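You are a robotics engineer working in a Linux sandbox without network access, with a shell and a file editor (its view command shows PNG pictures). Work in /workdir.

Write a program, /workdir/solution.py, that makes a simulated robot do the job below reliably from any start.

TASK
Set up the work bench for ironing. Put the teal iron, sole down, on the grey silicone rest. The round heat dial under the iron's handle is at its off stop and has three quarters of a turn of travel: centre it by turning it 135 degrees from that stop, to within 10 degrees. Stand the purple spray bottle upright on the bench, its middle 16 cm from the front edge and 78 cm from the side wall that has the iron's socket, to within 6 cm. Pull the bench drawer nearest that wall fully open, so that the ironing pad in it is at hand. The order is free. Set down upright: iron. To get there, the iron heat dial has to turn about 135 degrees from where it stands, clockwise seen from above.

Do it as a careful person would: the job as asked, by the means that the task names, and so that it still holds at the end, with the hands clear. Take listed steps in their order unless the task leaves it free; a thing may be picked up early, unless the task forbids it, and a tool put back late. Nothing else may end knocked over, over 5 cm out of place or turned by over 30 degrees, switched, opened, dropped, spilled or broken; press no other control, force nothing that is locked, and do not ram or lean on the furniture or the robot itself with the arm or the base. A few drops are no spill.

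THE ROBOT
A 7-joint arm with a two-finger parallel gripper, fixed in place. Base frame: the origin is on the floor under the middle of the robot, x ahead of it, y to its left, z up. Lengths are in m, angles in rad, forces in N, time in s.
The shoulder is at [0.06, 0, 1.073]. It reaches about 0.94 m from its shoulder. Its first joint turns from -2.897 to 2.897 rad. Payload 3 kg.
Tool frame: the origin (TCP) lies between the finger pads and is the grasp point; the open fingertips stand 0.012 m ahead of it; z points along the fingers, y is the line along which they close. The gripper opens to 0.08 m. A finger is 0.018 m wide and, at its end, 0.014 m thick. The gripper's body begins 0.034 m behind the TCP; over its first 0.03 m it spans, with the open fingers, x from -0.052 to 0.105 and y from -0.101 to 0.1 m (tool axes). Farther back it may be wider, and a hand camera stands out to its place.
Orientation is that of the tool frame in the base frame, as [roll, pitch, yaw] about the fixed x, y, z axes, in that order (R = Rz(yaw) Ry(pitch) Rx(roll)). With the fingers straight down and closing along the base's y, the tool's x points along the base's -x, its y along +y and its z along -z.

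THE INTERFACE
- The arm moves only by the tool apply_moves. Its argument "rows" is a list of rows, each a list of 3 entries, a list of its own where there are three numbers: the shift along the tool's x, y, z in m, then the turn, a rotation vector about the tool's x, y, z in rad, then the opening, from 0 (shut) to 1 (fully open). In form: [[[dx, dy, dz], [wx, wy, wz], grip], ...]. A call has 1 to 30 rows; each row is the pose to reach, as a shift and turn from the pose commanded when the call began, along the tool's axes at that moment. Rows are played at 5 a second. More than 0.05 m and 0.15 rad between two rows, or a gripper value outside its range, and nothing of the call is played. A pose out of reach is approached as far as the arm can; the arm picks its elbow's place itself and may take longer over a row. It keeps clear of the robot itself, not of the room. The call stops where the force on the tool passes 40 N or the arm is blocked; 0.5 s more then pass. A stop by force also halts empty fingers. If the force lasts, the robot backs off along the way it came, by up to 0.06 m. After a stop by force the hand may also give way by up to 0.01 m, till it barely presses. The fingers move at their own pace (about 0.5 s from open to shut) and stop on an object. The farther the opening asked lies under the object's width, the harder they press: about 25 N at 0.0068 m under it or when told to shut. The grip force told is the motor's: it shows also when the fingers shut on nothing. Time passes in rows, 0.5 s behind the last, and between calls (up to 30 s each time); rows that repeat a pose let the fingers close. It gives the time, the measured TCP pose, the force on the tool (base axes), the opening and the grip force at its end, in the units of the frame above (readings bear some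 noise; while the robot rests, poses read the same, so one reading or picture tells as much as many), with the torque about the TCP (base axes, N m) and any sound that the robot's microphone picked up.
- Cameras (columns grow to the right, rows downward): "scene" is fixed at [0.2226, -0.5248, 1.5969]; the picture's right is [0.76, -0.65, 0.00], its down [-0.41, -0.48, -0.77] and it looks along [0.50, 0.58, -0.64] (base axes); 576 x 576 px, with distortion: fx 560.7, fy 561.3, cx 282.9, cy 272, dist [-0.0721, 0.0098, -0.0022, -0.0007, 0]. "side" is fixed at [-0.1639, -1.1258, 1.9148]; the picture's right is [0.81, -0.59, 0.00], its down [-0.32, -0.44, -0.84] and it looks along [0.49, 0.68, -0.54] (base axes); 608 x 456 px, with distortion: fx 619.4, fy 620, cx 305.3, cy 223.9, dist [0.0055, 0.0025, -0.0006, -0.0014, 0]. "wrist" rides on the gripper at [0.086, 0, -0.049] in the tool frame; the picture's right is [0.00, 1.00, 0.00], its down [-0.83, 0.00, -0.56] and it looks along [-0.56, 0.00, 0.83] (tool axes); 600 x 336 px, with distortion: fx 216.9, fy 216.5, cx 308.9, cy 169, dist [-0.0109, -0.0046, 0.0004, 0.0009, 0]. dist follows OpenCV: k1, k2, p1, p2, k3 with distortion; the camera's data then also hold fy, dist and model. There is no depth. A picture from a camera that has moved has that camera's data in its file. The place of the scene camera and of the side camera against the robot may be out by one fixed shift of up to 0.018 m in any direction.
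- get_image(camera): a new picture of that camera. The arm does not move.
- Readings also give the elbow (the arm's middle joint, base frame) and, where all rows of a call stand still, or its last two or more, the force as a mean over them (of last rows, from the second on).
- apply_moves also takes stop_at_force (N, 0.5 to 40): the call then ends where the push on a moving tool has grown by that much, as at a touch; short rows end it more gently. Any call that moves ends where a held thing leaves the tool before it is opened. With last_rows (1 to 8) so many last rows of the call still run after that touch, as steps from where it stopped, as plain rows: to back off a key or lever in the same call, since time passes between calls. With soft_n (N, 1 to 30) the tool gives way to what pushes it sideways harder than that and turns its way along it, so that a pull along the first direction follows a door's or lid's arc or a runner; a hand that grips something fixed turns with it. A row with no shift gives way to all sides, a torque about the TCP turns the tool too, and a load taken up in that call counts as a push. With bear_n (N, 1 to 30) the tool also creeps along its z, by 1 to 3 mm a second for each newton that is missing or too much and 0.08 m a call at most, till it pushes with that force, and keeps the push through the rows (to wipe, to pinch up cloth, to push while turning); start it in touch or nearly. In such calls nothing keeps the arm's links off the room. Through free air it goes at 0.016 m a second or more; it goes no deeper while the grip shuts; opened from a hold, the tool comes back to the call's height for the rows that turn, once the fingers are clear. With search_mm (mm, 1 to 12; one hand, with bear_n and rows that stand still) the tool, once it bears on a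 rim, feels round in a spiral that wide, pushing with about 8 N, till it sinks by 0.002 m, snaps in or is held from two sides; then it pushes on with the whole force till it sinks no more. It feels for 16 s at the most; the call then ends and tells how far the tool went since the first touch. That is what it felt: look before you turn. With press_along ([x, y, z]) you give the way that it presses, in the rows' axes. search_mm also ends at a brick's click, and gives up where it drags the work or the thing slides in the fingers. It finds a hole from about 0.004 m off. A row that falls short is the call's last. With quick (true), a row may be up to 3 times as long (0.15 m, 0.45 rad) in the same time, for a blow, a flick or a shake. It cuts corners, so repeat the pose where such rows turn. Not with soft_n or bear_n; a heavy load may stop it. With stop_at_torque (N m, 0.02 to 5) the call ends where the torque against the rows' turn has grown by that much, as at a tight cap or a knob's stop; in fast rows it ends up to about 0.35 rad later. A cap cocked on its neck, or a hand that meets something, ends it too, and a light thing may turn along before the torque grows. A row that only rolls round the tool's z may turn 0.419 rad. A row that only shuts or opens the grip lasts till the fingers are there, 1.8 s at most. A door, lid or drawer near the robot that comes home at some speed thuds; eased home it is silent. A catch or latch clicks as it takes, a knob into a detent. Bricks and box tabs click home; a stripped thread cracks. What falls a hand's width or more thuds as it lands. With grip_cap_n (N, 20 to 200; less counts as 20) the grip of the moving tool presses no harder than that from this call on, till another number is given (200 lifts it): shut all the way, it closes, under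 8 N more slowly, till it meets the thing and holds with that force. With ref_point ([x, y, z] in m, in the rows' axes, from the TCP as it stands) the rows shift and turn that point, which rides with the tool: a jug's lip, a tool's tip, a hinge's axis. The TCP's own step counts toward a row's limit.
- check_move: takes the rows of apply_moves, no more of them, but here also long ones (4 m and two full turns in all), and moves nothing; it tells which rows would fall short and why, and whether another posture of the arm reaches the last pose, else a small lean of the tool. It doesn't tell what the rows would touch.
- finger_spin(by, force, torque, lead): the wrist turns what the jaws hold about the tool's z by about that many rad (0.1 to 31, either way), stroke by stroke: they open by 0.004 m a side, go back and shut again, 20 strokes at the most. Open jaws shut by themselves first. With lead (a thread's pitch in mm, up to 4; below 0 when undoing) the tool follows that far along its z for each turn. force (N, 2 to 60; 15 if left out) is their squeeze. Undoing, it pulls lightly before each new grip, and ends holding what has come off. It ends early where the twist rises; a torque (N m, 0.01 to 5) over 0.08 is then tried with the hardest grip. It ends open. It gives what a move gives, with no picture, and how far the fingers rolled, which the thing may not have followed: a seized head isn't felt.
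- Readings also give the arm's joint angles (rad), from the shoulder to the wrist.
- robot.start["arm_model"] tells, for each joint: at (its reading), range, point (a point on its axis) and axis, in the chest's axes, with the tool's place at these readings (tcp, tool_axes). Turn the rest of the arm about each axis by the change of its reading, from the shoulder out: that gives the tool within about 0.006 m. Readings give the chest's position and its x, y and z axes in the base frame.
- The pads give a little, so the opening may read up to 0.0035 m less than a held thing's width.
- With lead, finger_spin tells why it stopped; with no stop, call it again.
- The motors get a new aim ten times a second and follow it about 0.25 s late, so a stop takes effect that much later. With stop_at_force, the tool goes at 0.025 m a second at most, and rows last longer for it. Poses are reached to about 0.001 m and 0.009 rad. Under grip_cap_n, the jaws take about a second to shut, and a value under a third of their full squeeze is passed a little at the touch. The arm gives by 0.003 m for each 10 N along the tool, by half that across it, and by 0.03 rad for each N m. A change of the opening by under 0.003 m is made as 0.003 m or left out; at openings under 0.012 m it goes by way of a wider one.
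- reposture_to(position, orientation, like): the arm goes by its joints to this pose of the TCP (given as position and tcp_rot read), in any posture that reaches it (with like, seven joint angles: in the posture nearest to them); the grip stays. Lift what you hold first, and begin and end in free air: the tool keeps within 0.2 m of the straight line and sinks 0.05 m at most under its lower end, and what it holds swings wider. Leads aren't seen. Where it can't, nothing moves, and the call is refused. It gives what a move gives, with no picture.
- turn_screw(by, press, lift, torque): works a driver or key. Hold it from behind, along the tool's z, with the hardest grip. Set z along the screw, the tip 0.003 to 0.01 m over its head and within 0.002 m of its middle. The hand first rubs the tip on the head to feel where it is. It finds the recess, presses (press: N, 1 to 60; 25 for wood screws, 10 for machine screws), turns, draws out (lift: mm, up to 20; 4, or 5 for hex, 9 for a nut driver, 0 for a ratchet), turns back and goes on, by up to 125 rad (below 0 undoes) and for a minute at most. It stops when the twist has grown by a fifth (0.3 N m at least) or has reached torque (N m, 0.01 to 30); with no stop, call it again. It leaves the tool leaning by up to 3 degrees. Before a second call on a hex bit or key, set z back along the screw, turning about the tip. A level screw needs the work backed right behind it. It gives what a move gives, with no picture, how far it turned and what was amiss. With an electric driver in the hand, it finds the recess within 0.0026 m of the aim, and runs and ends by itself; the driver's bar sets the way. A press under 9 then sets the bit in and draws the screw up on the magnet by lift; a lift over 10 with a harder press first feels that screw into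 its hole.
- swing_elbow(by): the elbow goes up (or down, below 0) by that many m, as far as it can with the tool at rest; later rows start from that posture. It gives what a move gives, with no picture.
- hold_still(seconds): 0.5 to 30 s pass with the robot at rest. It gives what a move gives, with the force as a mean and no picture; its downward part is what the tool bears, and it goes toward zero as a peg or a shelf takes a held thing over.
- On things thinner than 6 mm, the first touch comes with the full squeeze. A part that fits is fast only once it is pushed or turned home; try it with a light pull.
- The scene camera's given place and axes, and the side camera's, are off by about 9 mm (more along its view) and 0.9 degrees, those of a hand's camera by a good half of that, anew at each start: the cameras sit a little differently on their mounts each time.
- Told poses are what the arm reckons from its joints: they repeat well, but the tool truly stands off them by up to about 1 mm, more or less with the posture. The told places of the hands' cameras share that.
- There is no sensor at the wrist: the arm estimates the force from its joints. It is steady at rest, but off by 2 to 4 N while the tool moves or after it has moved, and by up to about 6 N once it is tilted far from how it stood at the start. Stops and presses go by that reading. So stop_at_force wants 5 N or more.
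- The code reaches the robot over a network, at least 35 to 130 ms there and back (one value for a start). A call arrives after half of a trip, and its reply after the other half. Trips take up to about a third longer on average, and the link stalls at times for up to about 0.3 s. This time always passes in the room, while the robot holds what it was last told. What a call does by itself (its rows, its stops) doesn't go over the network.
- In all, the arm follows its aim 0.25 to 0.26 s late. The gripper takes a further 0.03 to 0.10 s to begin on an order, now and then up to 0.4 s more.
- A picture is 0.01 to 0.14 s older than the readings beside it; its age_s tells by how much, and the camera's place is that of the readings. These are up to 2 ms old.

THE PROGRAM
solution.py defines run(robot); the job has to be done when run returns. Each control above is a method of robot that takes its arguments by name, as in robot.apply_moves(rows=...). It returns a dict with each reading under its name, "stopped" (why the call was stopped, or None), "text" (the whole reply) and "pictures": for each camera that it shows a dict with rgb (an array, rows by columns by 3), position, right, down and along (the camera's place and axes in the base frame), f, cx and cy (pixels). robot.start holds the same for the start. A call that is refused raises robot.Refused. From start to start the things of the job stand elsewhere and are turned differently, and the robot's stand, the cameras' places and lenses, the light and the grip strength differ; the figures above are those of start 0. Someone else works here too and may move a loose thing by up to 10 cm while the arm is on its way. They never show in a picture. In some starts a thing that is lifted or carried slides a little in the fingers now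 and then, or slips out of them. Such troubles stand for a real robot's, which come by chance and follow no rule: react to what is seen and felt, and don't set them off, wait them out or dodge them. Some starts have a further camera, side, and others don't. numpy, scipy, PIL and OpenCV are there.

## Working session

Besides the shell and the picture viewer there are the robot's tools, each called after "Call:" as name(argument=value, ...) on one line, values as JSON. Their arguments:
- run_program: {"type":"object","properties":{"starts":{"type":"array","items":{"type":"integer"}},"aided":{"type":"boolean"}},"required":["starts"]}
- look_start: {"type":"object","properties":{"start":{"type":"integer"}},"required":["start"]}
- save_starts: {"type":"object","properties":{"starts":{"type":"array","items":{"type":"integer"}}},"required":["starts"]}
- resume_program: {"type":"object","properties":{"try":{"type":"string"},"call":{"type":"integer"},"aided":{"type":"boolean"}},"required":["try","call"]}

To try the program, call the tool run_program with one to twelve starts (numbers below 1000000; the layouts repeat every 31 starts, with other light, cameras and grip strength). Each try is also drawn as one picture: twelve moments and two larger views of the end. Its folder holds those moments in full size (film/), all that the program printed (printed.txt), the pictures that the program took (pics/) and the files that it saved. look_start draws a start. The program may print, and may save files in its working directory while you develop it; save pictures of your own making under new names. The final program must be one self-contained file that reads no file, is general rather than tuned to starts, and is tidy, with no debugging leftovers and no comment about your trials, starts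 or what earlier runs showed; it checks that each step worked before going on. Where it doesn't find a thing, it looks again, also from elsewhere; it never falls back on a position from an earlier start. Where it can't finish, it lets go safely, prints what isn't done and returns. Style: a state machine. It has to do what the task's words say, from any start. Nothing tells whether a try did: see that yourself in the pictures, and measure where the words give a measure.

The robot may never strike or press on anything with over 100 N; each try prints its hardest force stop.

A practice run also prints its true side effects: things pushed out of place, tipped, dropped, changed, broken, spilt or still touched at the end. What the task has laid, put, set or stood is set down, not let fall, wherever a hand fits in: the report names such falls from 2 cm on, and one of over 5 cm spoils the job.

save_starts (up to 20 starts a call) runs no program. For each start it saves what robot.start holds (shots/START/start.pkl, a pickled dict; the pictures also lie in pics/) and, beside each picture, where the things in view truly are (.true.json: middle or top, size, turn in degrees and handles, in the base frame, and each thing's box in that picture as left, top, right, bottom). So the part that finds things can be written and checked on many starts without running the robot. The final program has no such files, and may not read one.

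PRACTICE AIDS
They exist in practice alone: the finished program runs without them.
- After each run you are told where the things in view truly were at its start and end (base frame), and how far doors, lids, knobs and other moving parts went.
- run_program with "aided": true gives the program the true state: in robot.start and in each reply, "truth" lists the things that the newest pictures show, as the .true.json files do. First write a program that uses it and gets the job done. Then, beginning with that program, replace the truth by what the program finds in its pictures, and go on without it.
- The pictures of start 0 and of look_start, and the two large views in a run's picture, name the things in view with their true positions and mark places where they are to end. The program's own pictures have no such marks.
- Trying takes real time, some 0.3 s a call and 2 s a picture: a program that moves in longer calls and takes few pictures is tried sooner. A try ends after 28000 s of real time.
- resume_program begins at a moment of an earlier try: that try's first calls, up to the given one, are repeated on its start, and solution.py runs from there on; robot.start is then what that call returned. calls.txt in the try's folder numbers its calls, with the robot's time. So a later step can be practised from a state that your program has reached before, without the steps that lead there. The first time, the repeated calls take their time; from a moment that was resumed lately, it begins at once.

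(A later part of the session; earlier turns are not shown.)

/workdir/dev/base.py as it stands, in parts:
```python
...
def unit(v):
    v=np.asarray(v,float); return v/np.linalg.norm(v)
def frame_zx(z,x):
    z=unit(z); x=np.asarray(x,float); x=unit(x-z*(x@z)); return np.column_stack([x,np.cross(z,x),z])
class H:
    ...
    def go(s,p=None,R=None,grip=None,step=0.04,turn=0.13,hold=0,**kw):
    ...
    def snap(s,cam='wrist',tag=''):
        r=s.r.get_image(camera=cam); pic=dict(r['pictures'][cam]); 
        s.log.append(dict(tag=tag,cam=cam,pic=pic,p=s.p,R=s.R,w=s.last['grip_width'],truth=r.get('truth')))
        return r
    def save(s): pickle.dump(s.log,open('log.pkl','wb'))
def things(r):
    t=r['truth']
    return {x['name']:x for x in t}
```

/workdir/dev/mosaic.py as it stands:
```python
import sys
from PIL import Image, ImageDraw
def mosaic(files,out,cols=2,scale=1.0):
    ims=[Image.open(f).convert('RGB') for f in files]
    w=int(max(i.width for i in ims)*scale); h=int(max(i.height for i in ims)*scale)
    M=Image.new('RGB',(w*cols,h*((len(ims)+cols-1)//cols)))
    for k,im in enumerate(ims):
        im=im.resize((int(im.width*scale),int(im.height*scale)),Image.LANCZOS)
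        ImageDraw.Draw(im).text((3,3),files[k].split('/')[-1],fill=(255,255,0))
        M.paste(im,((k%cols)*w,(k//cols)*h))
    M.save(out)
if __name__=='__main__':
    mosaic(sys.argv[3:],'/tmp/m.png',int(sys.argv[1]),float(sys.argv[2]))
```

View /tmp/m1.png

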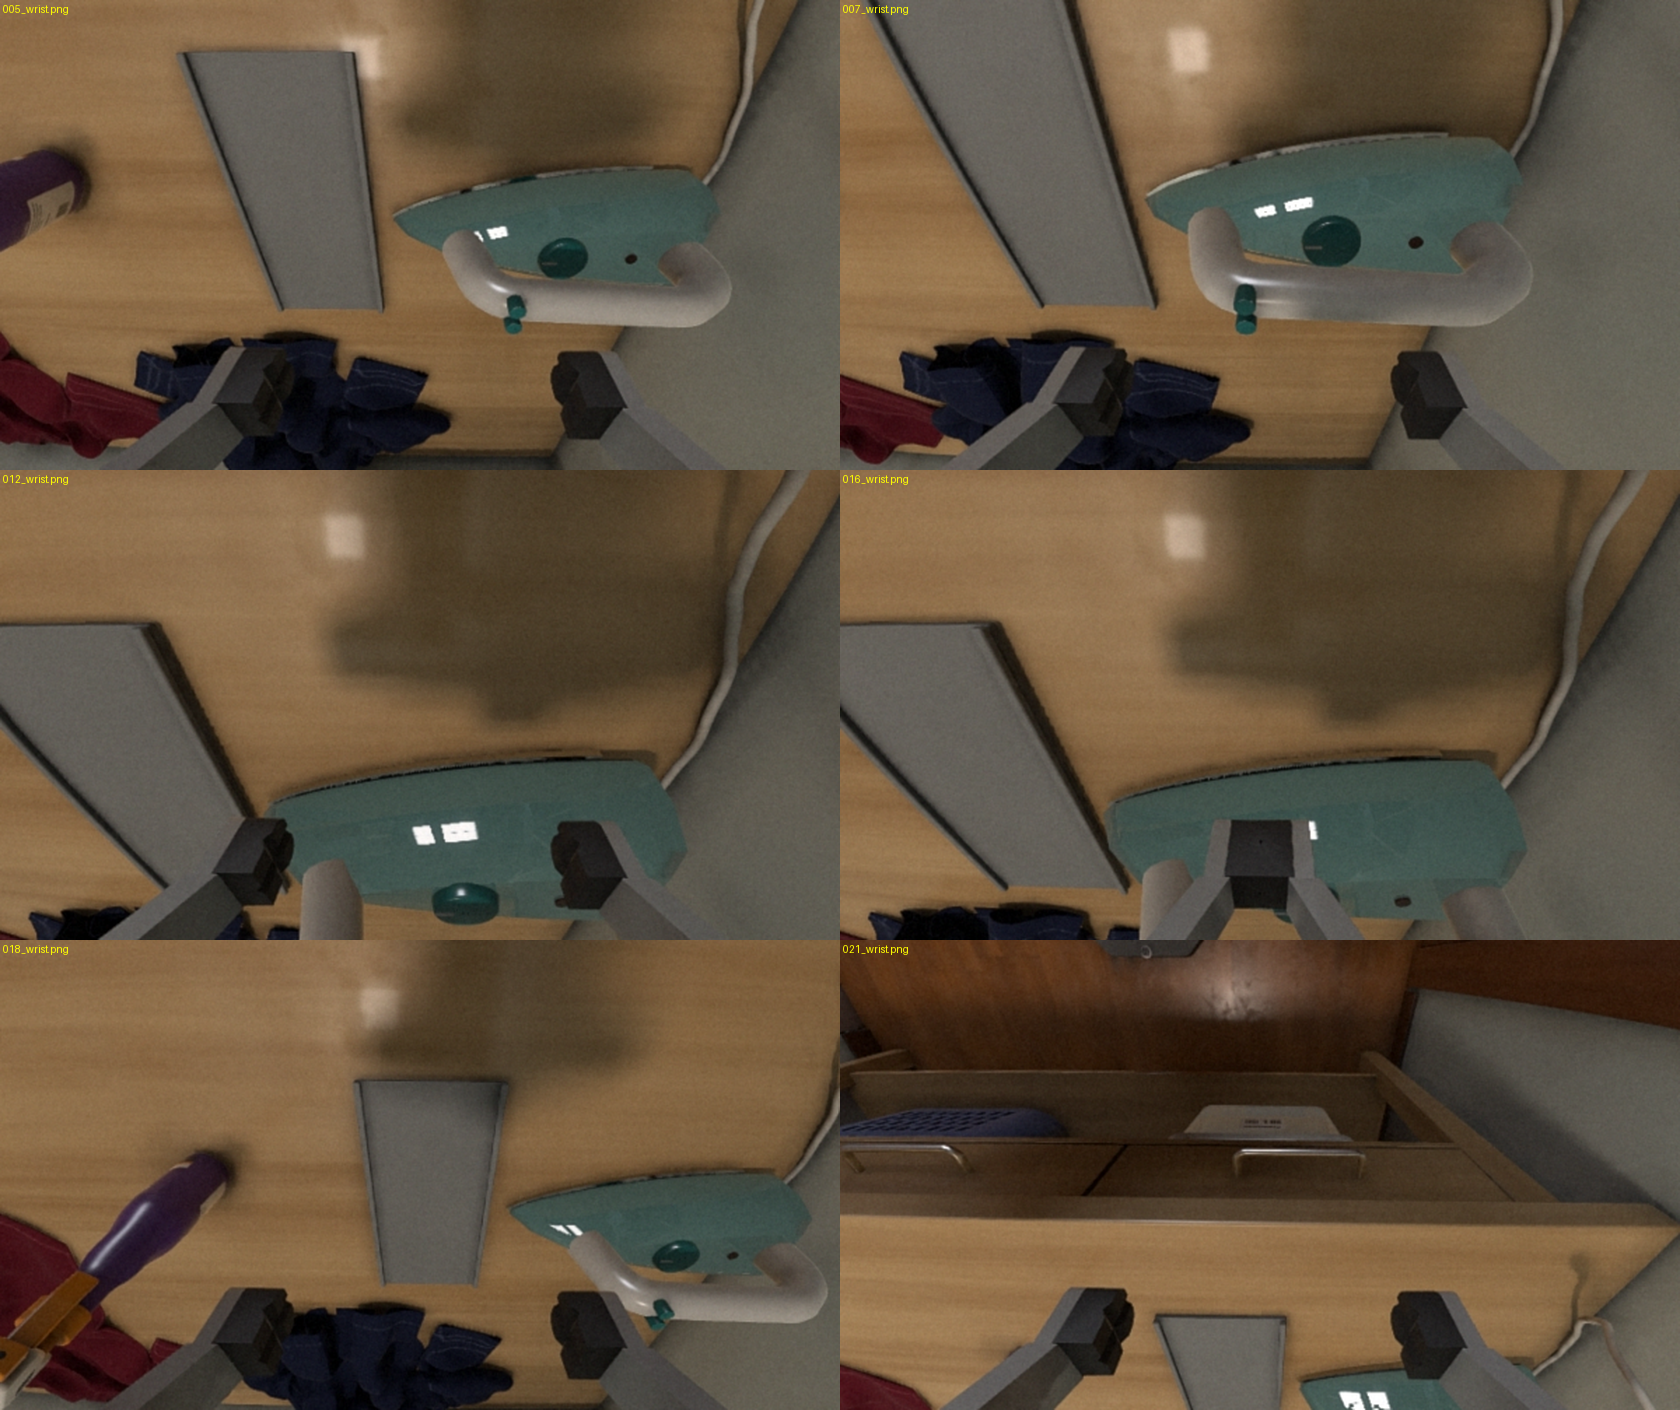

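View /tmp/m.png

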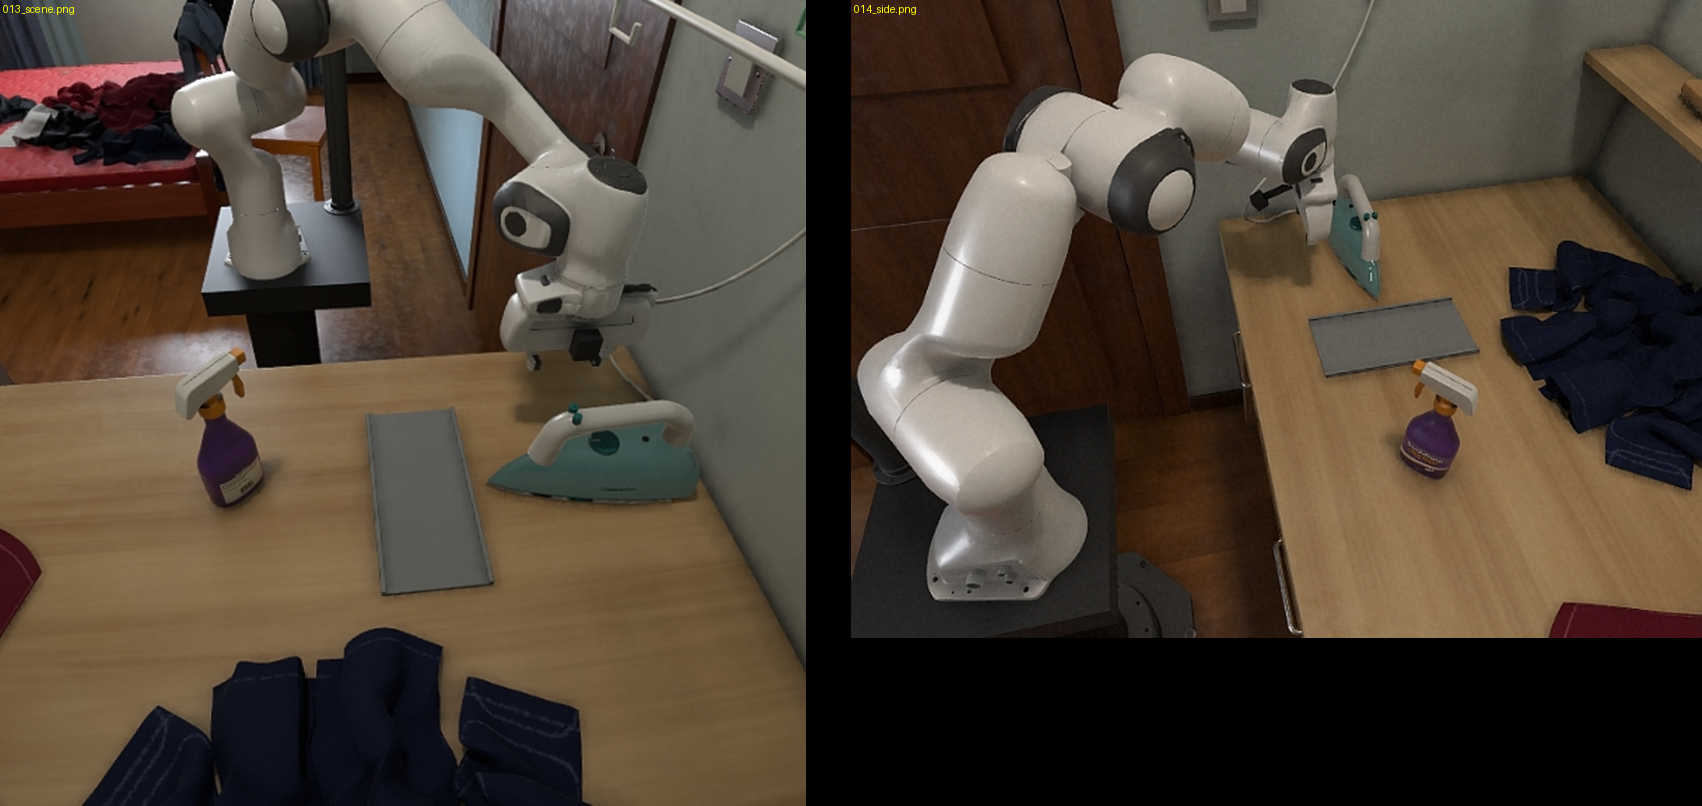

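```bash
cd /workdir; cat >> dev/base.py <<'E'
CAM_P=np.array([0.086,0,-0.049]); 
CAM_R=np.column_stack([[0,1,0],[-0.8269,0,-0.5623],[-0.5623,0,0.8269]])
def view_pose(target,az,el,dist,aim=0.12):
    """camera looks along azimuth az, el below level, at target; camera on upper side"""
    a=np.array([np.cos(az)*np.cos(el),np.sin(az)*np.cos(el),-np.sin(el)])
    e2=el+aim
    al=np.array([np.cos(az)*np.cos(e2),np.sin(az)*np.cos(e2),-np.sin(e2)])
    return a,al
def look(target,az,el,dist,flip=False,aim=0.15):
    a=np.array([np.cos(az)*np.cos(el),np.sin(az)*np.cos(el),-np.sin(el)])
    e2=el+(aim if not flip else -aim)
    al=np.array([np.cos(az)*np.cos(e2),np.sin(az)*np.cos(e2),-np.sin(e2)])
    right=np.array([np.sin(az),-np.cos(az),0])*(-1 if flip else 1)
    C=np.column_stack([right,np.cross(al,right),al])
    R=C@CAM_R.T
    R=Rot.from_matrix(R).as_matrix()
    return np.asarray(target)-a*dist-R@CAM_P,R
def Rz(a): return Rot.from_euler('z',a).as_matrix()
E
cat dev/base.py > solution.py; cat >> solution.py <<'E'
def run(robot):
    h=H(robot); T=things(robot.start)
    d=np.radians
    # bottle first
    b=T['small spray bottle']; by=d(b['yaw']); bc=np.array(b['centre'])
    D=frame_zx([0,0,-1],[-np.cos(by),-np.sin(by),0])
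    h.go([bc[0],bc[1],1.1],D); h.snap(tag='bottle')
    h.go([bc[0],bc[1],1.02],D); h.snap(tag='bottle')
    h.go([bc[0],bc[1],0.972],D,step=0.02); h.snap(tag='bottle')
    h.go(grip=0.0,hold=3); h.snap(tag='bottle'); h.snap('scene'); h.snap('side')
    h.go([bc[0],bc[1],0.99],D); print(robot.hold_still(seconds=1)['contact_force'])
    h.go([0.58,-0.2,0.99],D)
    h.go([0.58,-0.2,0.9715],D,step=0.01); h.go(grip=1.0,hold=2); h.go([0.58,-0.2,1.1],D)
    # iron
    hp=np.array([0.7,0.49,0.889])
    G=frame_zx([0.35,0.3,-1],[0,-1,0]); 
    z=unit([0.35,0.25,-1]); y=unit(np.cross(z,[0,-1,0])); G=np.column_stack([np.cross(y,z),y,z])
    h.go(hp-0.12*z+[0,0,0.05],G); h.snap()
    h.go(hp-0.06*z,G); h.snap()
    h.go(hp,G,step=0.02); h.snap()
    h.go(grip=0.0,hold=3); h.snap(); h.snap('scene'); h.snap('side')
    print(robot.hold_still(seconds=1)['text'])
    h.go(hp+[0,0,0.03],G,step=0.01); r=robot.hold_still(seconds=1); print(r['text']); print(things(r)['iron']); h.snap(); h.snap('scene')
    G2=Rz(d(-90))@G
    h.go([0.71,0.25,0.919],G2,step=0.02,turn=0.1); r=robot.hold_still(seconds=1); print(r['text']); print(things(r)['iron']); h.snap(); h.snap('scene')
    r=h.go([0.71,0.25,0.88],G2,step=0.005,stop_at_force=10); print(r['text']); print(things(r)['iron'])
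    r=h.go(grip=1.0,hold=2); print(things(r)['iron'])
    h.go(h.p+[0,0,0.12]); r=h.snap(); h.snap('scene'); print(things(r))
    h.save()
E
```

```text
(no output)
```

Call:
run_program(starts=[1], aided=true)

```text
start 1: the program ran to its end; ended at 44 s after 40 calls; force stops 0; side effects: none; picture: runs/004_start1/film.png
truly, at the start (base frame, m): iron middle [0.7, 0.48, 0.836], turned 90.0 degrees; silicone iron rest middle [0.7, 0.25, 0.766], turned 90.0 degrees; iron heat dial middle [0.7, 0.495, 0.839], turned to 0.0 degrees (shut 0.0, open 270.0); small spray bottle middle [0.661, -0.002, 0.872], turned -46.0 degrees; work bench top [0.88, -0.12, 0.76], turned 90.0 degrees; left bench drawer middle [0.612, 0.333, 0.632], slid to 0.0 (shut 0.0, open 0.33); small spray bottle trigger middle [0.64, 0.02, 0.94], turned to -0.0 degrees (shut 0.0, open 20.0)
truly, at the end (base frame, m): iron middle [0.701, 0.25, 0.841], turned 0.0 degrees; silicone iron rest middle [0.7, 0.25, 0.766], turned 90.0 degrees; iron heat dial middle [0.715, 0.25, 0.845], turned to 0.0 degrees (shut 0.0, open 270.0); small spray bottle middle [0.581, -0.2, 0.872], turned -46.0 degrees; work bench top [0.88, -0.12, 0.76], turned 90.0 degrees; left bench drawer middle [0.612, 0.333, 0.632], slid to 0.0 (shut 0.0, open 0.33); iron cord middle [0.762, 0.497, 0.922]
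truly, parts that move: iron heat dial turns from 0 (shut) to 270 (open) degrees: 0 at the start, 0 to 0 on the way, 0 at the end; left bench drawer slides from 0 (shut) to 330 (open) mm: 0 at the start, 0 to 0 on the way, 0 at the end; small spray bottle trigger turns from 0 (shut) to 20 (open) degrees: -0 at the start, -0 to -0 on the way, -0 at the end; middle bench drawer slides from 0 (shut) to 330 (open) mm: 0 at the start, 0 to 0 on the way, 0 at the end; bench light switch rocker turns from -7 (shut) to 7 (open) degrees: 7 at the start, 7 to 7 on the way, 7 at the end
 the commanded pose now lies on the row's line, as far along as the tool got
time: 39.7
position: [0.7103, 0.2506, 0.8964]
tcp_rot: [-2.796, 0.222, -3.073]
contact_force: [-3.9, 1.4, -8.6]
ft_torque: [-0.49, -0.21, -0.15]
grip_width: 0.0294
grasp_force: 23.2
joint angles: [0.789, 0.668, -0.412, 1.67, -0.215, 0.792, 0.585]
elbow: [0.263, 0.1579, 1.2741]
joints allow a turn about the tool's z of: [2.094, -4.538]
chest position: [0.0002, 0.0002, 1.073]
chest axes: [[1.0, 0.0, -0.0002], [0.0, 1.0, -0.0001], [0.0002, 0.0001, 1.0]]
stopped in row 8: the force on the tool changed by as much as was asked; the commanded pose now lies on the row's line, as far along as the tool got
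{'name': 'iron', 'centre': [0.7, 0.25, 0.842], 'size': [0.28, 0.115, 0.151], 'yaw': 0.0, 'tilt': 0, 'foot_top_z': [0.766, 0.917], 'handles': [[0.71, 0.25, 0.895]]}
go t=42.5 err [-1.1 -1.  -1.3] 0.007 F [-0.8, 1.0, -1.3] w 0.0796 0.0 q [0.785, 0.668, -0.408, 1.674, -0.211, 0.791, 0.579] None
{'name': 'iron', 'centre': [0.701, 0.25, 0.841], 'size': [0.28, 0.115, 0.151], 'yaw': 0.0, 'tilt': 0, 'foot_top_z': [0.766, 0.917], 'handles': [[0.71, 0.25, 0.895]]}
go t=43.6 err [-0.1  0.5  0.4] 0.002 F [-0.6, 1.8, -0.9] w 0.0796 0.0 q [0.799, 0.503, -0.419, 1.606, -0.234, 1.011, 0.52] None
{'iron': {'name': 'iron', 'centre': [0.701, 0.25, 0.841], 'size': [0.28, 0.115, 0.151], 'yaw': 0.0, 'tilt': 0, 'foot_top_z': [0.766, 0.917], 'handles': [[0.71, 0.25, 0.895]]}, 'silicone iron rest': {'name': 'silicone iron rest', 'centre': [0.7, 0.25, 0.766], 'size': [0.14, 0.296, 0.012], 'yaw': 90.0, 'tilt': 0, 'foot_top_z': [0.76, 0.772]}, 'iron heat dial': {'name': 'iron heat dial', 'centre': [0.715, 0.25, 0.845], 'handles': [[0.715, 0.25, 0.845]], 'moves': 'turns', 'axis': [0.0, 0.0, -1.0], 'pivot': [0.715, 0.25, 0.84], 'now': 0.0, 'shut_open': [0.0, 270.0]}, 'small spray bottle': {'name': 'small spray bottle', 'centre': [0.581, -0.2, 0.872], 'size': [0.099, 0.052, 0.225], 'yaw': -46.0, 'tilt': 0, 'foot_top_z': [0.76, 0.985]}, 'work bench': {'name': 'work bench', 'top': [0.88, -0.12, 0.76], 'size': [1.44, 0.86], 'yaw': 90.0}, 'left bench drawer': {'name': 'left bench drawer', 'centre': [0.612, 0.333, 0.632], 'handles': [[0.413, 0.333, 0.655]], 'moves': 'slides', 'axis': [-1.0, 0.0, 0.0], 'now': 0.0, 'shut_open': [0.0, 0.33]}, 'iron cord': {'name': 'iron cord', 'centre': [0.762, 0.497, 0.922], 'corners': [[0.73, 0.637, 1.27], [0.839, 0.251, 0.796], [0.867, 0.267, 0.771], [0.732, 0.637, 1.263]],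 'top_z': 1.27}}
```

```bash
cd /workdir/runs/004_start1; grep -v "^{'iron\|chest\|joint\|elbow" printed.txt | cut -c1-220; ls pics/*.png | tr '\n' ' '; cd pics; python3 /workdir/dev/mosaic.py 3 1.0 $(ls *_wrist.png | tail -n +2);  cp /tmp/m.png /tmp/m1.png;  python3 /workdir/dev/mosaic.py 4 0.8 $(ls *_scene.png *_side.png| tail -n +3)
```

```text
go t=2.9 err [ 0.4  0.8 -0.3] 0.004 F [-2.0, 1.2, -0.7] w 0.08 0.2 q [0.152, 0.143, -0.162, 1.813, 0.024, 1.185, 0.787] None
go t=4.7 err [-0.6 -1.1  0.3] 0.005 F [0.4, 0.0, 0.1] w 0.08 0.0 q [0.145, 0.206, -0.159, 1.939, 0.038, 0.998, 0.766] None
go t=5.9 err [ 0.   0.4 -0.3] 0.004 F [0.1, 0.8, 1.9] w 0.08 0.0 q [0.143, 0.269, -0.154, 1.984, 0.052, 0.892, 0.768] None
go t=8.0 err [ 0.  -0.2 -0.2] 0.000 F [-0.4, 1.1, 1.8] w 0.024 22.6 q [0.143, 0.269, -0.154, 1.986, 0.052, 0.892, 0.768] None
go t=8.9 err [ 0.2 -0.1  0. ] 0.005 F [0.2, 0.8, -6.5] w 0.024 23.4 q [0.143, 0.246, -0.155, 1.965, 0.047, 0.937, 0.77] None
[0.7, 0.2, -6.2]
go t=12.3 err [ 0.7 -0.3 -0.7] 0.008 F [1.5, 0.0, -6.2] w 0.024 23.1 q [-0.073, 0.129, -0.3, 2.133, 0.052, 0.887, 0.391] None
go t=13.2 err [0.3 0.6 0.3] 0.006 F [0.6, -0.7, -5.9] w 0.024 23.2 q [-0.072, 0.154, -0.298, 2.154, 0.054, 0.841, 0.401] None
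go t=14.8 err [-0.5  0.   0.5] 0.000 F [0.9, -0.7, -1.1] w 0.08 0.0 q [-0.072, 0.152, -0.298, 2.155, 0.054, 0.84, 0.401] None
go t=16.1 err [-0.1 -1.   0.3] 0.004 F [-0.3, 1.9, -1.6] w 0.08 0.0 q [-0.07, 0.007, -0.3, 1.986, 0.005, 1.147, 0.431] None
go t=21.4 err [-1.3  1.1  1.2] 0.004 F [-0.6, -0.2, -0.7] w 0.08 0.1 q [0.461, 0.489, 0.236, 1.587, -0.187, 0.675, -0.841] None
go t=22.6 err [-0.3  0.1  2.2] 0.005 F [0.2, -0.4, -0.6] w 0.08 0.1 q [0.49, 0.693, 0.197, 1.531, -0.243, 0.527, -0.808] None
go t=24.8 err [-0.4 -1.2 -2.8] 0.006 F [-0.4, 0.8, -0.3] w 0.08 0.0 q [0.517, 0.864, 0.173, 1.389, -0.264, 0.506, -0.803] None
go t=26.6 err [ 0.7 -0.2  0.5] 0.003 F [-0.3, 1.3, 2.3] w 0.0295 22.9 q [0.517, 0.864, 0.173, 1.388, -0.264, 0.506, -0.801] None
time: 28.4
position: [0.7003, 0.4887, 0.8866]
tcp_rot: [-2.796, 0.216, -1.498]
contact_force: [-0.7, 1.3, 2.0]
mean force: [-0.3, 1.48, 2.49]
ft_torque: [0.05, -0.31, -0.2]
grip_width: 0.0295
grasp_force: 23.6
go t=30.5 err [ 0.5 -0.9 -0.3] 0.003 F [0.6, 0.2, -13.1] w 0.0295 22.8 q [0.506, 0.812, 0.188, 1.393, -0.255, 0.552, -0.812] None
time: 32.1
position: [0.7004, 0.4892, 0.9185]
tcp_rot: [-2.797, 0.216, -1.492]
contact_force: [0.6, 0.6, -13.2]
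mean force: [0.5, 0.62, -13.23]
ft_torque: [-0.18, -0.1, -0.08]
grip_width: 0.0295
grasp_force: 22.4
{'name': 'iron', 'centre': [0.7, 0.481, 0.867], 'size': [0.28, 0.115, 0.151], 'yaw': 91.0, 'tilt': 0, 'foot_top_z': [0.791, 0.944], 'handles': [[0.7, 0.49, 0.921]]}
go t=36.0 err [-0.4  1.4  0. ] 0.010 F [-1.5, 2.9, -13.0] w 0.0294 23.0 q [0.794, 0.63, -0.415, 1.672, -0.216, 0.826, 0.555] None
time: 37.5
position: [0.71, 0.251, 0.9195]
tcp_rot: [-2.798, 0.218, -3.063]
contact_force: [-1.1, 2.7, -12.9]
mean force: [-1.06, 2.6, -12.74]
ft_torque: [-0.32, -0.05, 0.1]
grip_width: 0.0294
grasp_force: 23.1
{'name': 'iron', 'centre': [0.7, 0.25, 0.865], 'size': [0.28, 0.115, 0.151], 'yaw': 1.0, 'tilt': 0, 'foot_top_z': [0.788, 0.941], 'handles': [[0.71, 0.25, 0.918]]}
go t=39.7 err [ 0.3  0.6 16.4] 0.010 F [-3.9, 1.4, -8.6] w 0.0294 23.2 q [0.789, 0.668, -0.412, 1.67, -0.215, 0.792, 0.585] stopped in row 8: the force on the tool changed by as much as was asked; the commanded pose now 
time: 39.7
position: [0.7103, 0.2506, 0.8964]
tcp_rot: [-2.796, 0.222, -3.073]
contact_force: [-3.9, 1.4, -8.6]
ft_torque: [-0.49, -0.21, -0.15]
grip_width: 0.0294
grasp_force: 23.2
stopped in row 8: the force on the tool changed by as much as was asked; the commanded pose now lies on the row's line, as far along as the tool got
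{'name': 'iron', 'centre': [0.7, 0.25, 0.842], 'size': [0.28, 0.115, 0.151], 'yaw': 0.0, 'tilt': 0, 'foot_top_z': [0.766, 0.917], 'handles': [[0.71, 0.25, 0.895]]}
go t=42.5 err [-1.1 -1.  -1.3] 0.007 F [-0.8, 1.0, -1.3] w 0.0796 0.0 q [0.785, 0.668, -0.408, 1.674, -0.211, 0.791, 0.579] None
{'name': 'iron', 'centre': [0.701, 0.25, 0.841], 'size': [0.28, 0.115, 0.151], 'yaw': 0.0, 'tilt': 0, 'foot_top_z': [0.766, 0.917], 'handles': [[0.71, 0.25, 0.895]]}
go t=43.6 err [-0.1  0.5  0.4] 0.002 F [-0.6, 1.8, -0.9] w 0.0796 0.0 q [0.799, 0.503, -0.419, 1.606, -0.234, 1.011, 0.52] None
pics/000_scene.png pics/000_side.png pics/000_wrist.png pics/002_wrist.png pics/004_wrist.png pics/007_wrist.png pics/009_wrist.png pics/010_scene.png pics/011_side.png pics/021_wrist.png pics/023_wrist.png pics/025_wrist.png pics/028_wrist.png pics/029_scene.png pics/030_side.png pics/035_wrist.png pics/036_scene.png pics/040_wrist.png pics/041_scene.png pics/046_wrist.png pics/047_scene.png 
```

View /tmp/m1.png

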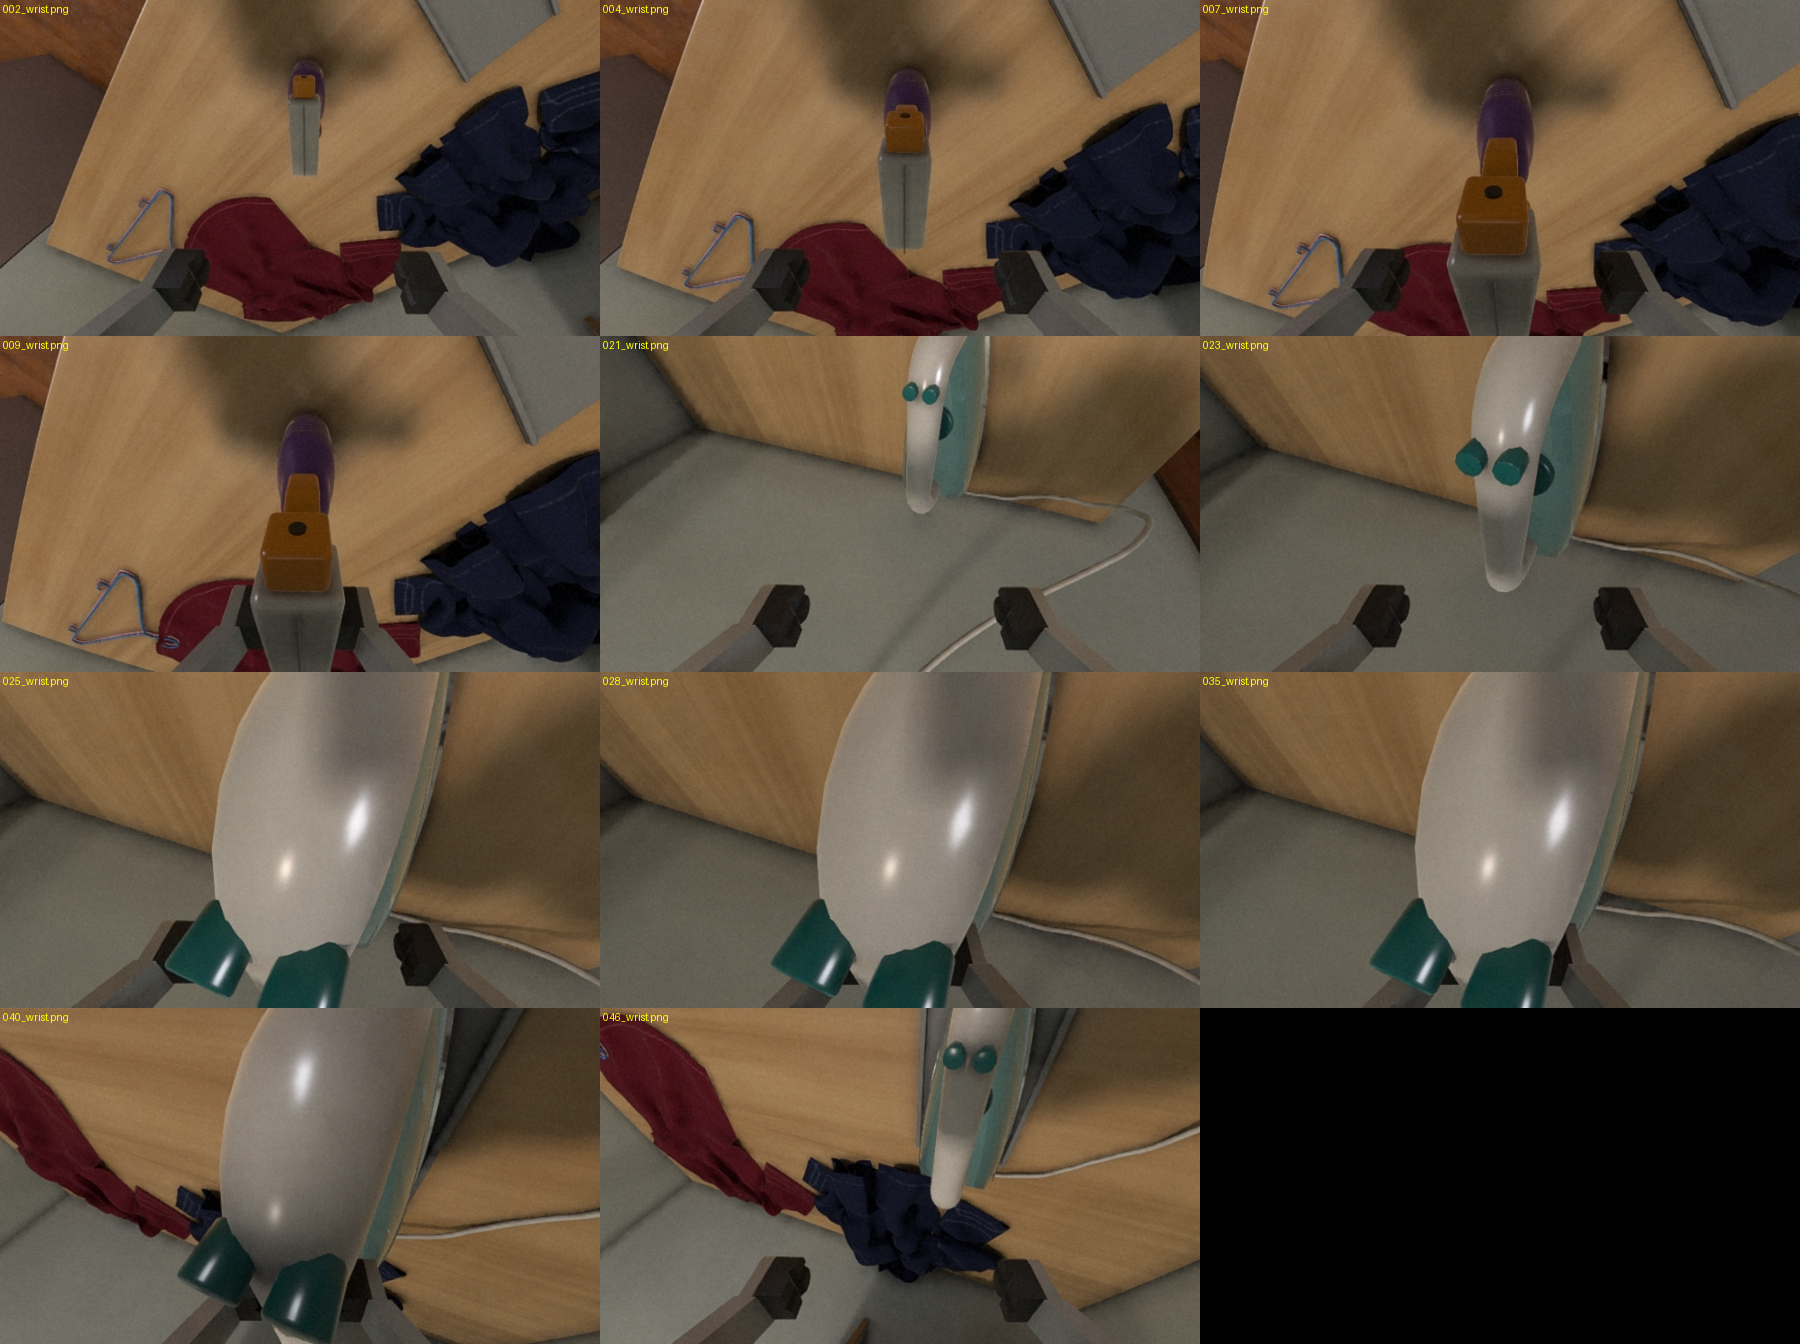

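View /tmp/m.png

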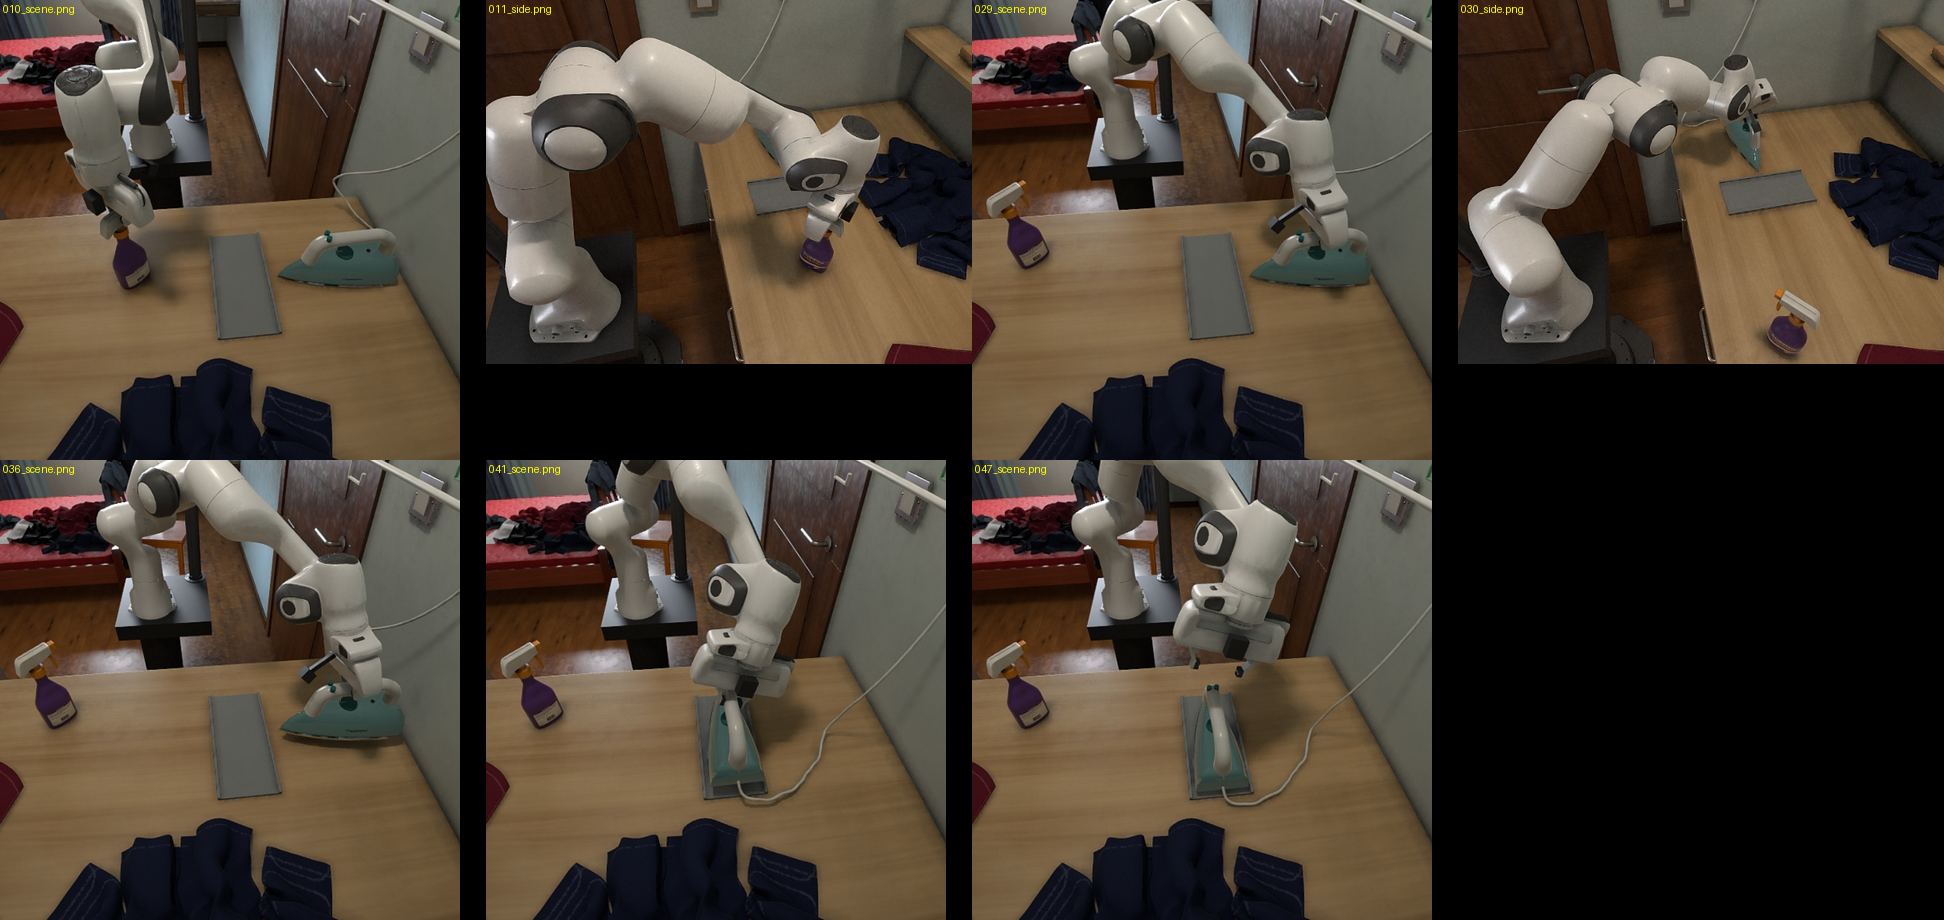

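```bash
cd /workdir; cat dev/base.py > solution.py; cat >> solution.py <<'E'
def run(robot):
    h=H(robot); d=np.radians
    c=np.array([0.715,0.25,0.85])
    h.go([0.6,0.2,1.08])
    for az,el,dist,flip in [(0,75,0.3,1),(0,45,0.33,1),(30,40,0.3,1),(60,35,0.28,1),(60,25,0.3,0),(90,35,0.28,0),(90,50,0.22,0),(90,60,0.2,0),(90,48,0.15,0),(120,50,0.25,0),(90,88,0.3,0),(0,88,0.3,0),(-45,55,0.28,0),(-75,55,0.25,0)]:
        if flip: 
            p,R=look(c,d(az),d(el),dist,flip=True)
        else: p,R=look(c,d(az),d(el),dist)
        print(az,el,dist,flip,p.round(3),R[:,2].round(2))
        if p[2]<0.88: print('skip'); continue
        if np.linalg.norm(Rot.from_matrix(h.R.T@R).as_rotvec())>0.9:
            h.go(h.p+[0,0,max(0,1.08-h.p[2])]); h.go([p[0],p[1],max(p[2],1.08)],R)
        h.go(p,R,hold=1); h.snap(tag='orbit')
    h.go([0.6,0.1,1.1]); 
    h.save()
E
python3 - <<'E'
import sys; sys.path.insert(0,'/workdir/dev')
from base import *
d=np.radians;c=np.array([0.715,0.25,0.85])
for az,el,dist,flip in [(0,75,0.3,1),(0,45,0.33,1),(30,40,0.3,1),(60,35,0.28,1),(60,25,0.3,0),(90,35,0.28,0),(90,50,0.22,0),(90,60,0.2,0),(90,48,0.15,0),(120,50,0.25,0),(90,88,0.3,0),(0,88,0.3,0),(-45,55,0.28,0),(-75,55,0.25,0)]:
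    p,R=look(c,d(az),d(el),dist,flip=flip); print(az,el,dist,flip,p.round(3),R[:,2].round(2),R[:,0].round(2))
E
```

```text
0 75 0.3 1 [0.713 0.25  1.076] [-0.18  0.   -0.98] [-0.98  0.    0.18]
0 45 0.33 1 [0.579 0.25  1.066] [ 0.33  0.   -0.94] [-0.94  0.   -0.33]
30 40 0.3 1 [0.601 0.184 1.034] [ 0.36  0.21 -0.91] [-0.79 -0.46 -0.41]
60 35 0.28 1 [0.65  0.137 1.01 ] [ 0.25  0.42 -0.87] [-0.44 -0.75 -0.49]
60 25 0.3 0 [0.604 0.058 0.891] [0.5  0.87 0.01] [-0.01 -0.01  1.  ]
90 35 0.28 0 [0.715 0.055 0.918] [ 0.    0.99 -0.16] [-0.    0.16  0.99]
90 50 0.22 0 [0.715 0.118 0.92 ] [ 0.    0.91 -0.41] [0.   0.41 0.91]
90 60 0.2 0 [0.715 0.142 0.925] [-0.    0.83 -0.56] [0.   0.56 0.83]
90 48 0.15 0 [0.715 0.162 0.863] [ 0.    0.92 -0.38] [-0.    0.38  0.92]
120 50 0.25 0 [0.791 0.119 0.943] [-0.46  0.79 -0.41] [-0.21  0.36  0.91]
90 88 0.3 0 [0.715 0.186 1.067] [ 0.    0.46 -0.89] [-0.    0.89  0.46]
0 88 0.3 0 [0.651 0.25  1.067] [ 0.46  0.   -0.89] [0.89 0.   0.46]
-45 55 0.28 0 [0.602 0.363 0.98 ] [ 0.62 -0.62 -0.49] [ 0.35 -0.35  0.87]
-75 55 0.25 0 [0.678 0.388 0.956] [ 0.23 -0.84 -0.49] [ 0.13 -0.47  0.87]
```

```bash
cd /workdir; cat dev/base.py > solution.py; cat >> solution.py <<'E'
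def run(robot):
    h=H(robot); d=np.radians
    c=np.array([0.715,0.25,0.84])
    h.go([0.6,0.2,1.08])
    for az,el,dist in [(0,88,0.3),(0,50,0.33),(-35,50,0.3),(-60,45,0.27),(-60,70,0.27),(0,28,0.33),(30,40,0.3),(60,30,0.28),(90,18,0.28),(90,35,0.25),(90,50,0.2),(90,55,0.16),(90,88,0.28),(120,50,0.25),(140,60,0.25),(90,60,0.3)]:
        p,R=look(c,d(az),d(el),dist,flip=True)
        print(az,el,dist,p.round(3),R[:,2].round(2))
        h.go(p,R,hold=1); h.snap(tag='orbit')
    h.save()
E
python3 - <<'E'
import sys; sys.path.insert(0,'/workdir/dev')
from base import *
d=np.radians;c=np.array([0.715,0.25,0.84])
for az,el,dist in [(0,88,0.3),(0,50,0.33),(-35,50,0.3),(-60,45,0.27),(-60,70,0.27),(0,28,0.33),(30,40,0.3),(60,30,0.28),(90,18,0.28),(90,35,0.25),(90,50,0.2),(90,55,0.16),(90,88,0.28),(120,50,0.25),(140,60,0.25),(90,60,0.3)]:
    p,R=look(c,d(az),d(el),dist,flip=1); print(az,el,dist,p.round(3),R[:,2].round(2),R[:,0].round(2))
E
```

```text
0 88 0.3 [0.764 0.25  1.06 ] [-0.4   0.   -0.92] [-0.92  0.    0.4 ]
0 50 0.33 [0.598 0.25  1.067] [ 0.25  0.   -0.97] [-0.97  0.   -0.25]
-35 50 0.3 [0.635 0.306 1.044] [ 0.2  -0.14 -0.97] [-0.79  0.56 -0.25]
-60 45 0.27 [0.668 0.331 1.013] [ 0.17 -0.29 -0.94] [-0.47  0.82 -0.33]
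-60 70 0.27 [0.709 0.26  1.037] [-0.05  0.08 -1.  ] [-0.5   0.86  0.1 ]
0 28 0.33 [0.522 0.25  1.006] [ 0.59  0.   -0.81] [-0.81  0.   -0.59]
30 40 0.3 [0.601 0.184 1.024] [ 0.36  0.21 -0.91] [-0.79 -0.46 -0.41]
60 30 0.28 [0.643 0.125 0.988] [ 0.28  0.49 -0.83] [-0.41 -0.71 -0.56]
90 18 0.28 [0.715 0.079 0.955] [ 0.    0.72 -0.69] [ 0.   -0.69 -0.72]
90 35 0.25 [0.715 0.144 0.983] [ 0.    0.49 -0.87] [ 0.   -0.87 -0.49]
90 50 0.2 [0.715 0.217 0.967] [ 0.    0.25 -0.97] [-0.   -0.97 -0.25]
90 55 0.16 [0.715 0.251 0.937] [-0.    0.16 -0.99] [-0.   -0.99 -0.16]
90 88 0.28 [0.715 0.299 1.04 ] [ 0.   -0.4  -0.92] [-0.   -0.92  0.4 ]
120 50 0.25 [0.748 0.194 1.005] [-0.12  0.22 -0.97] [ 0.48 -0.84 -0.25]
140 60 0.25 [0.742 0.227 1.014] [-0.06  0.05 -1.  ] [ 0.76 -0.64 -0.08]
90 60 0.3 [0.715 0.189 1.058] [ 0.    0.08 -1.  ] [-0.   -1.   -0.08]
```

Call:
resume_program(try="runs/004_start1", call=40, aided=true)

```text
start 1: the program ran to its end; ended at 75 s after 33 calls; force stops 0; side effects: none; picture: runs/005_start1/film.png
truly, at the start (base frame, m): iron middle [0.7, 0.48, 0.836], turned 90.0 degrees; silicone iron rest middle [0.7, 0.25, 0.766], turned 90.0 degrees; iron heat dial middle [0.7, 0.495, 0.839], turned to 0.0 degrees (shut 0.0, open 270.0); small spray bottle middle [0.661, -0.002, 0.872], turned -46.0 degrees; work bench top [0.88, -0.12, 0.76], turned 90.0 degrees; left bench drawer middle [0.612, 0.333, 0.632], slid to 0.0 (shut 0.0, open 0.33); small spray bottle trigger middle [0.64, 0.02, 0.94], turned to -0.0 degrees (shut 0.0, open 20.0)
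truly, at the end (base frame, m): iron middle [0.701, 0.25, 0.841], turned 0.0 degrees; silicone iron rest middle [0.7, 0.25, 0.766], turned 90.0 degrees; iron heat dial middle [0.715, 0.25, 0.845], turned to 0.0 degrees (shut 0.0, open 270.0); small spray bottle middle [0.581, -0.2, 0.872], turned -46.0 degrees; work bench top [0.88, -0.12, 0.76], turned 90.0 degrees; left bench drawer middle [0.612, 0.333, 0.632], slid to 0.0 (shut 0.0, open 0.33); iron cord middle [0.762, 0.497, 0.922]; small spray bottle trigger middle [0.56, -0.178, 0.94], turned to -0.0 degrees (shut 0.0, open 20.0)
truly, parts that move: iron heat dial turns from 0 (shut) to 270 (open) degrees: 0 at the start, 0 to 0 on the way, 0 at the end; left bench drawer slides from 0 (shut) to 330 (open) mm: 0 at the start, 0 to 0 on the way, 0 at the end; small spray bottle trigger turns from 0 (shut) to 20 (open) degrees: -0 at the start, -0 to -0 on the way, -0 at the end; middle bench drawer slides from 0 (shut) to 330 (open) mm: 0 at the start, 0 to 0 on the way, 0 at the end; bench light switch rocker turns from -7 (shut) to 7 (open) degrees: 7 at the start, 7 to 7 on the way, 7 at the end
 [0.635 0.306 1.044] [ 0.2  -0.14 -0.97]
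go t=51.5 err [ 0.6 -0.8 -0.5] 0.005 F [1.0, 0.1, -0.1] w 0.0796 0.1 q [0.82, 0.295, -0.311, 1.801, -0.175, 0.962, 1.234] None
-60 45 0.27 [0.668 0.331 1.013] [ 0.17 -0.29 -0.94]
go t=53.2 err [-0.1  0.5 -0.7] 0.003 F [-1.3, -0.3, 0.4] w 0.0796 0.0 q [0.899, 0.541, -0.403, 1.525, -0.147, 1.126, 1.662] None
-60 70 0.27 [0.709 0.26  1.037] [-0.05  0.08 -1.  ]
go t=54.8 err [ 0.4 -1.   1. ] 0.003 F [-0.3, -1.3, -0.9] w 0.0796 0.0 q [0.578, 0.529, -0.29, 1.428, 0.258, 1.234, 1.281] None
0 28 0.33 [0.522 0.25  1.006] [ 0.59  0.   -0.81]
go t=57.6 err [-0.5  0.6  0.5] 0.003 F [1.7, 0.7, -2.4] w 0.0796 0.1 q [0.759, -0.11, -0.295, 2.508, -1.105, 0.333, 1.449] None
30 40 0.3 [0.601 0.184 1.024] [ 0.36  0.21 -0.91]
go t=59.5 err [ 0.3 -0.2 -0.5] 0.008 F [-1.9, 0.7, -0.9] w 0.0796 0.0 q [0.934, -0.017, -0.604, 2.367, 0.183, 0.377, -0.358] None
60 30 0.28 [0.643 0.125 0.988] [ 0.28  0.49 -0.83]
go t=61.3 err [-0.1  0.6  1.4] 0.004 F [-0.5, 1.1, -1.4] w 0.0796 0.1 q [0.826, 0.183, -0.693, 2.197, 1.054, 0.67, -1.696] None
90 18 0.28 [0.715 0.079 0.955] [ 0.    0.72 -0.69]
go t=63.1 err [-0.1 -1.1 -0.8] 0.005 F [0.7, -0.1, 0.3] w 0.0796 0.0 q [0.401, 0.607, -0.583, 1.691, 1.164, 1.367, -2.222] None
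90 35 0.25 [0.715 0.144 0.983] [ 0.    0.49 -0.87]
go t=64.6 err [ 0.   0.4 -0.3] 0.009 F [0.7, -1.6, -1.2] w 0.0796 0.0 q [0.663, 0.541, -0.674, 1.705, 0.948, 1.169, -1.97] None
90 50 0.2 [0.715 0.217 0.967] [ 0.    0.25 -0.97]
go t=66.1 err [-0.1  0.1  0.3] 0.008 F [0.6, -0.7, -0.8] w 0.0796 0.0 q [0.862, 0.632, -0.733, 1.625, 0.749, 1.087, -1.717] None
90 55 0.16 [0.715 0.251 0.937] [-0.    0.16 -0.99]
go t=67.3 err [-0.4  0.3 -0.3] 0.004 F [0.7, -0.6, -0.3] w 0.0796 0.1 q [0.901, 0.714, -0.716, 1.578, 0.712, 1.049, -1.625] None
90 88 0.28 [0.715 0.299 1.04 ] [ 0.   -0.4  -0.92]
go t=69.2 err [ 0.5 -0.5  0.3] 0.004 F [0.3, 1.8, -1.9] w 0.0796 0.0 q [0.981, 0.941, -0.88, 0.988, 0.278, 1.585, -1.274] None
120 50 0.25 [0.748 0.194 1.005] [-0.12  0.22 -0.97]
go t=71.4 err [ 0.2  0.3 -0.6] 0.009 F [-0.2, 0.7, -0.6] w 0.0796 0.1 q [0.635, 0.726, -0.621, 1.29, 0.646, 1.384, -2.15] None
140 60 0.25 [0.742 0.227 1.014] [-0.06  0.05 -1.  ]
go t=72.8 err [ 0.3 -0.1  0.3] 0.009 F [-0.3, -1.5, -1.6] w 0.0796 0.1 q [0.749, 0.726, -0.653, 1.278, 0.485, 1.337, -2.358] None
90 60 0.3 [0.715 0.189 1.058] [ 0.    0.08 -1.  ]
go t=75.1 err [-0.3  0.1 -0.3] 0.004 F [0.7, -0.7, -1.0] w 0.0796 0.2 q [0.923, 0.564, -0.852, 1.518, 0.52, 1.258, -1.581] None
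```

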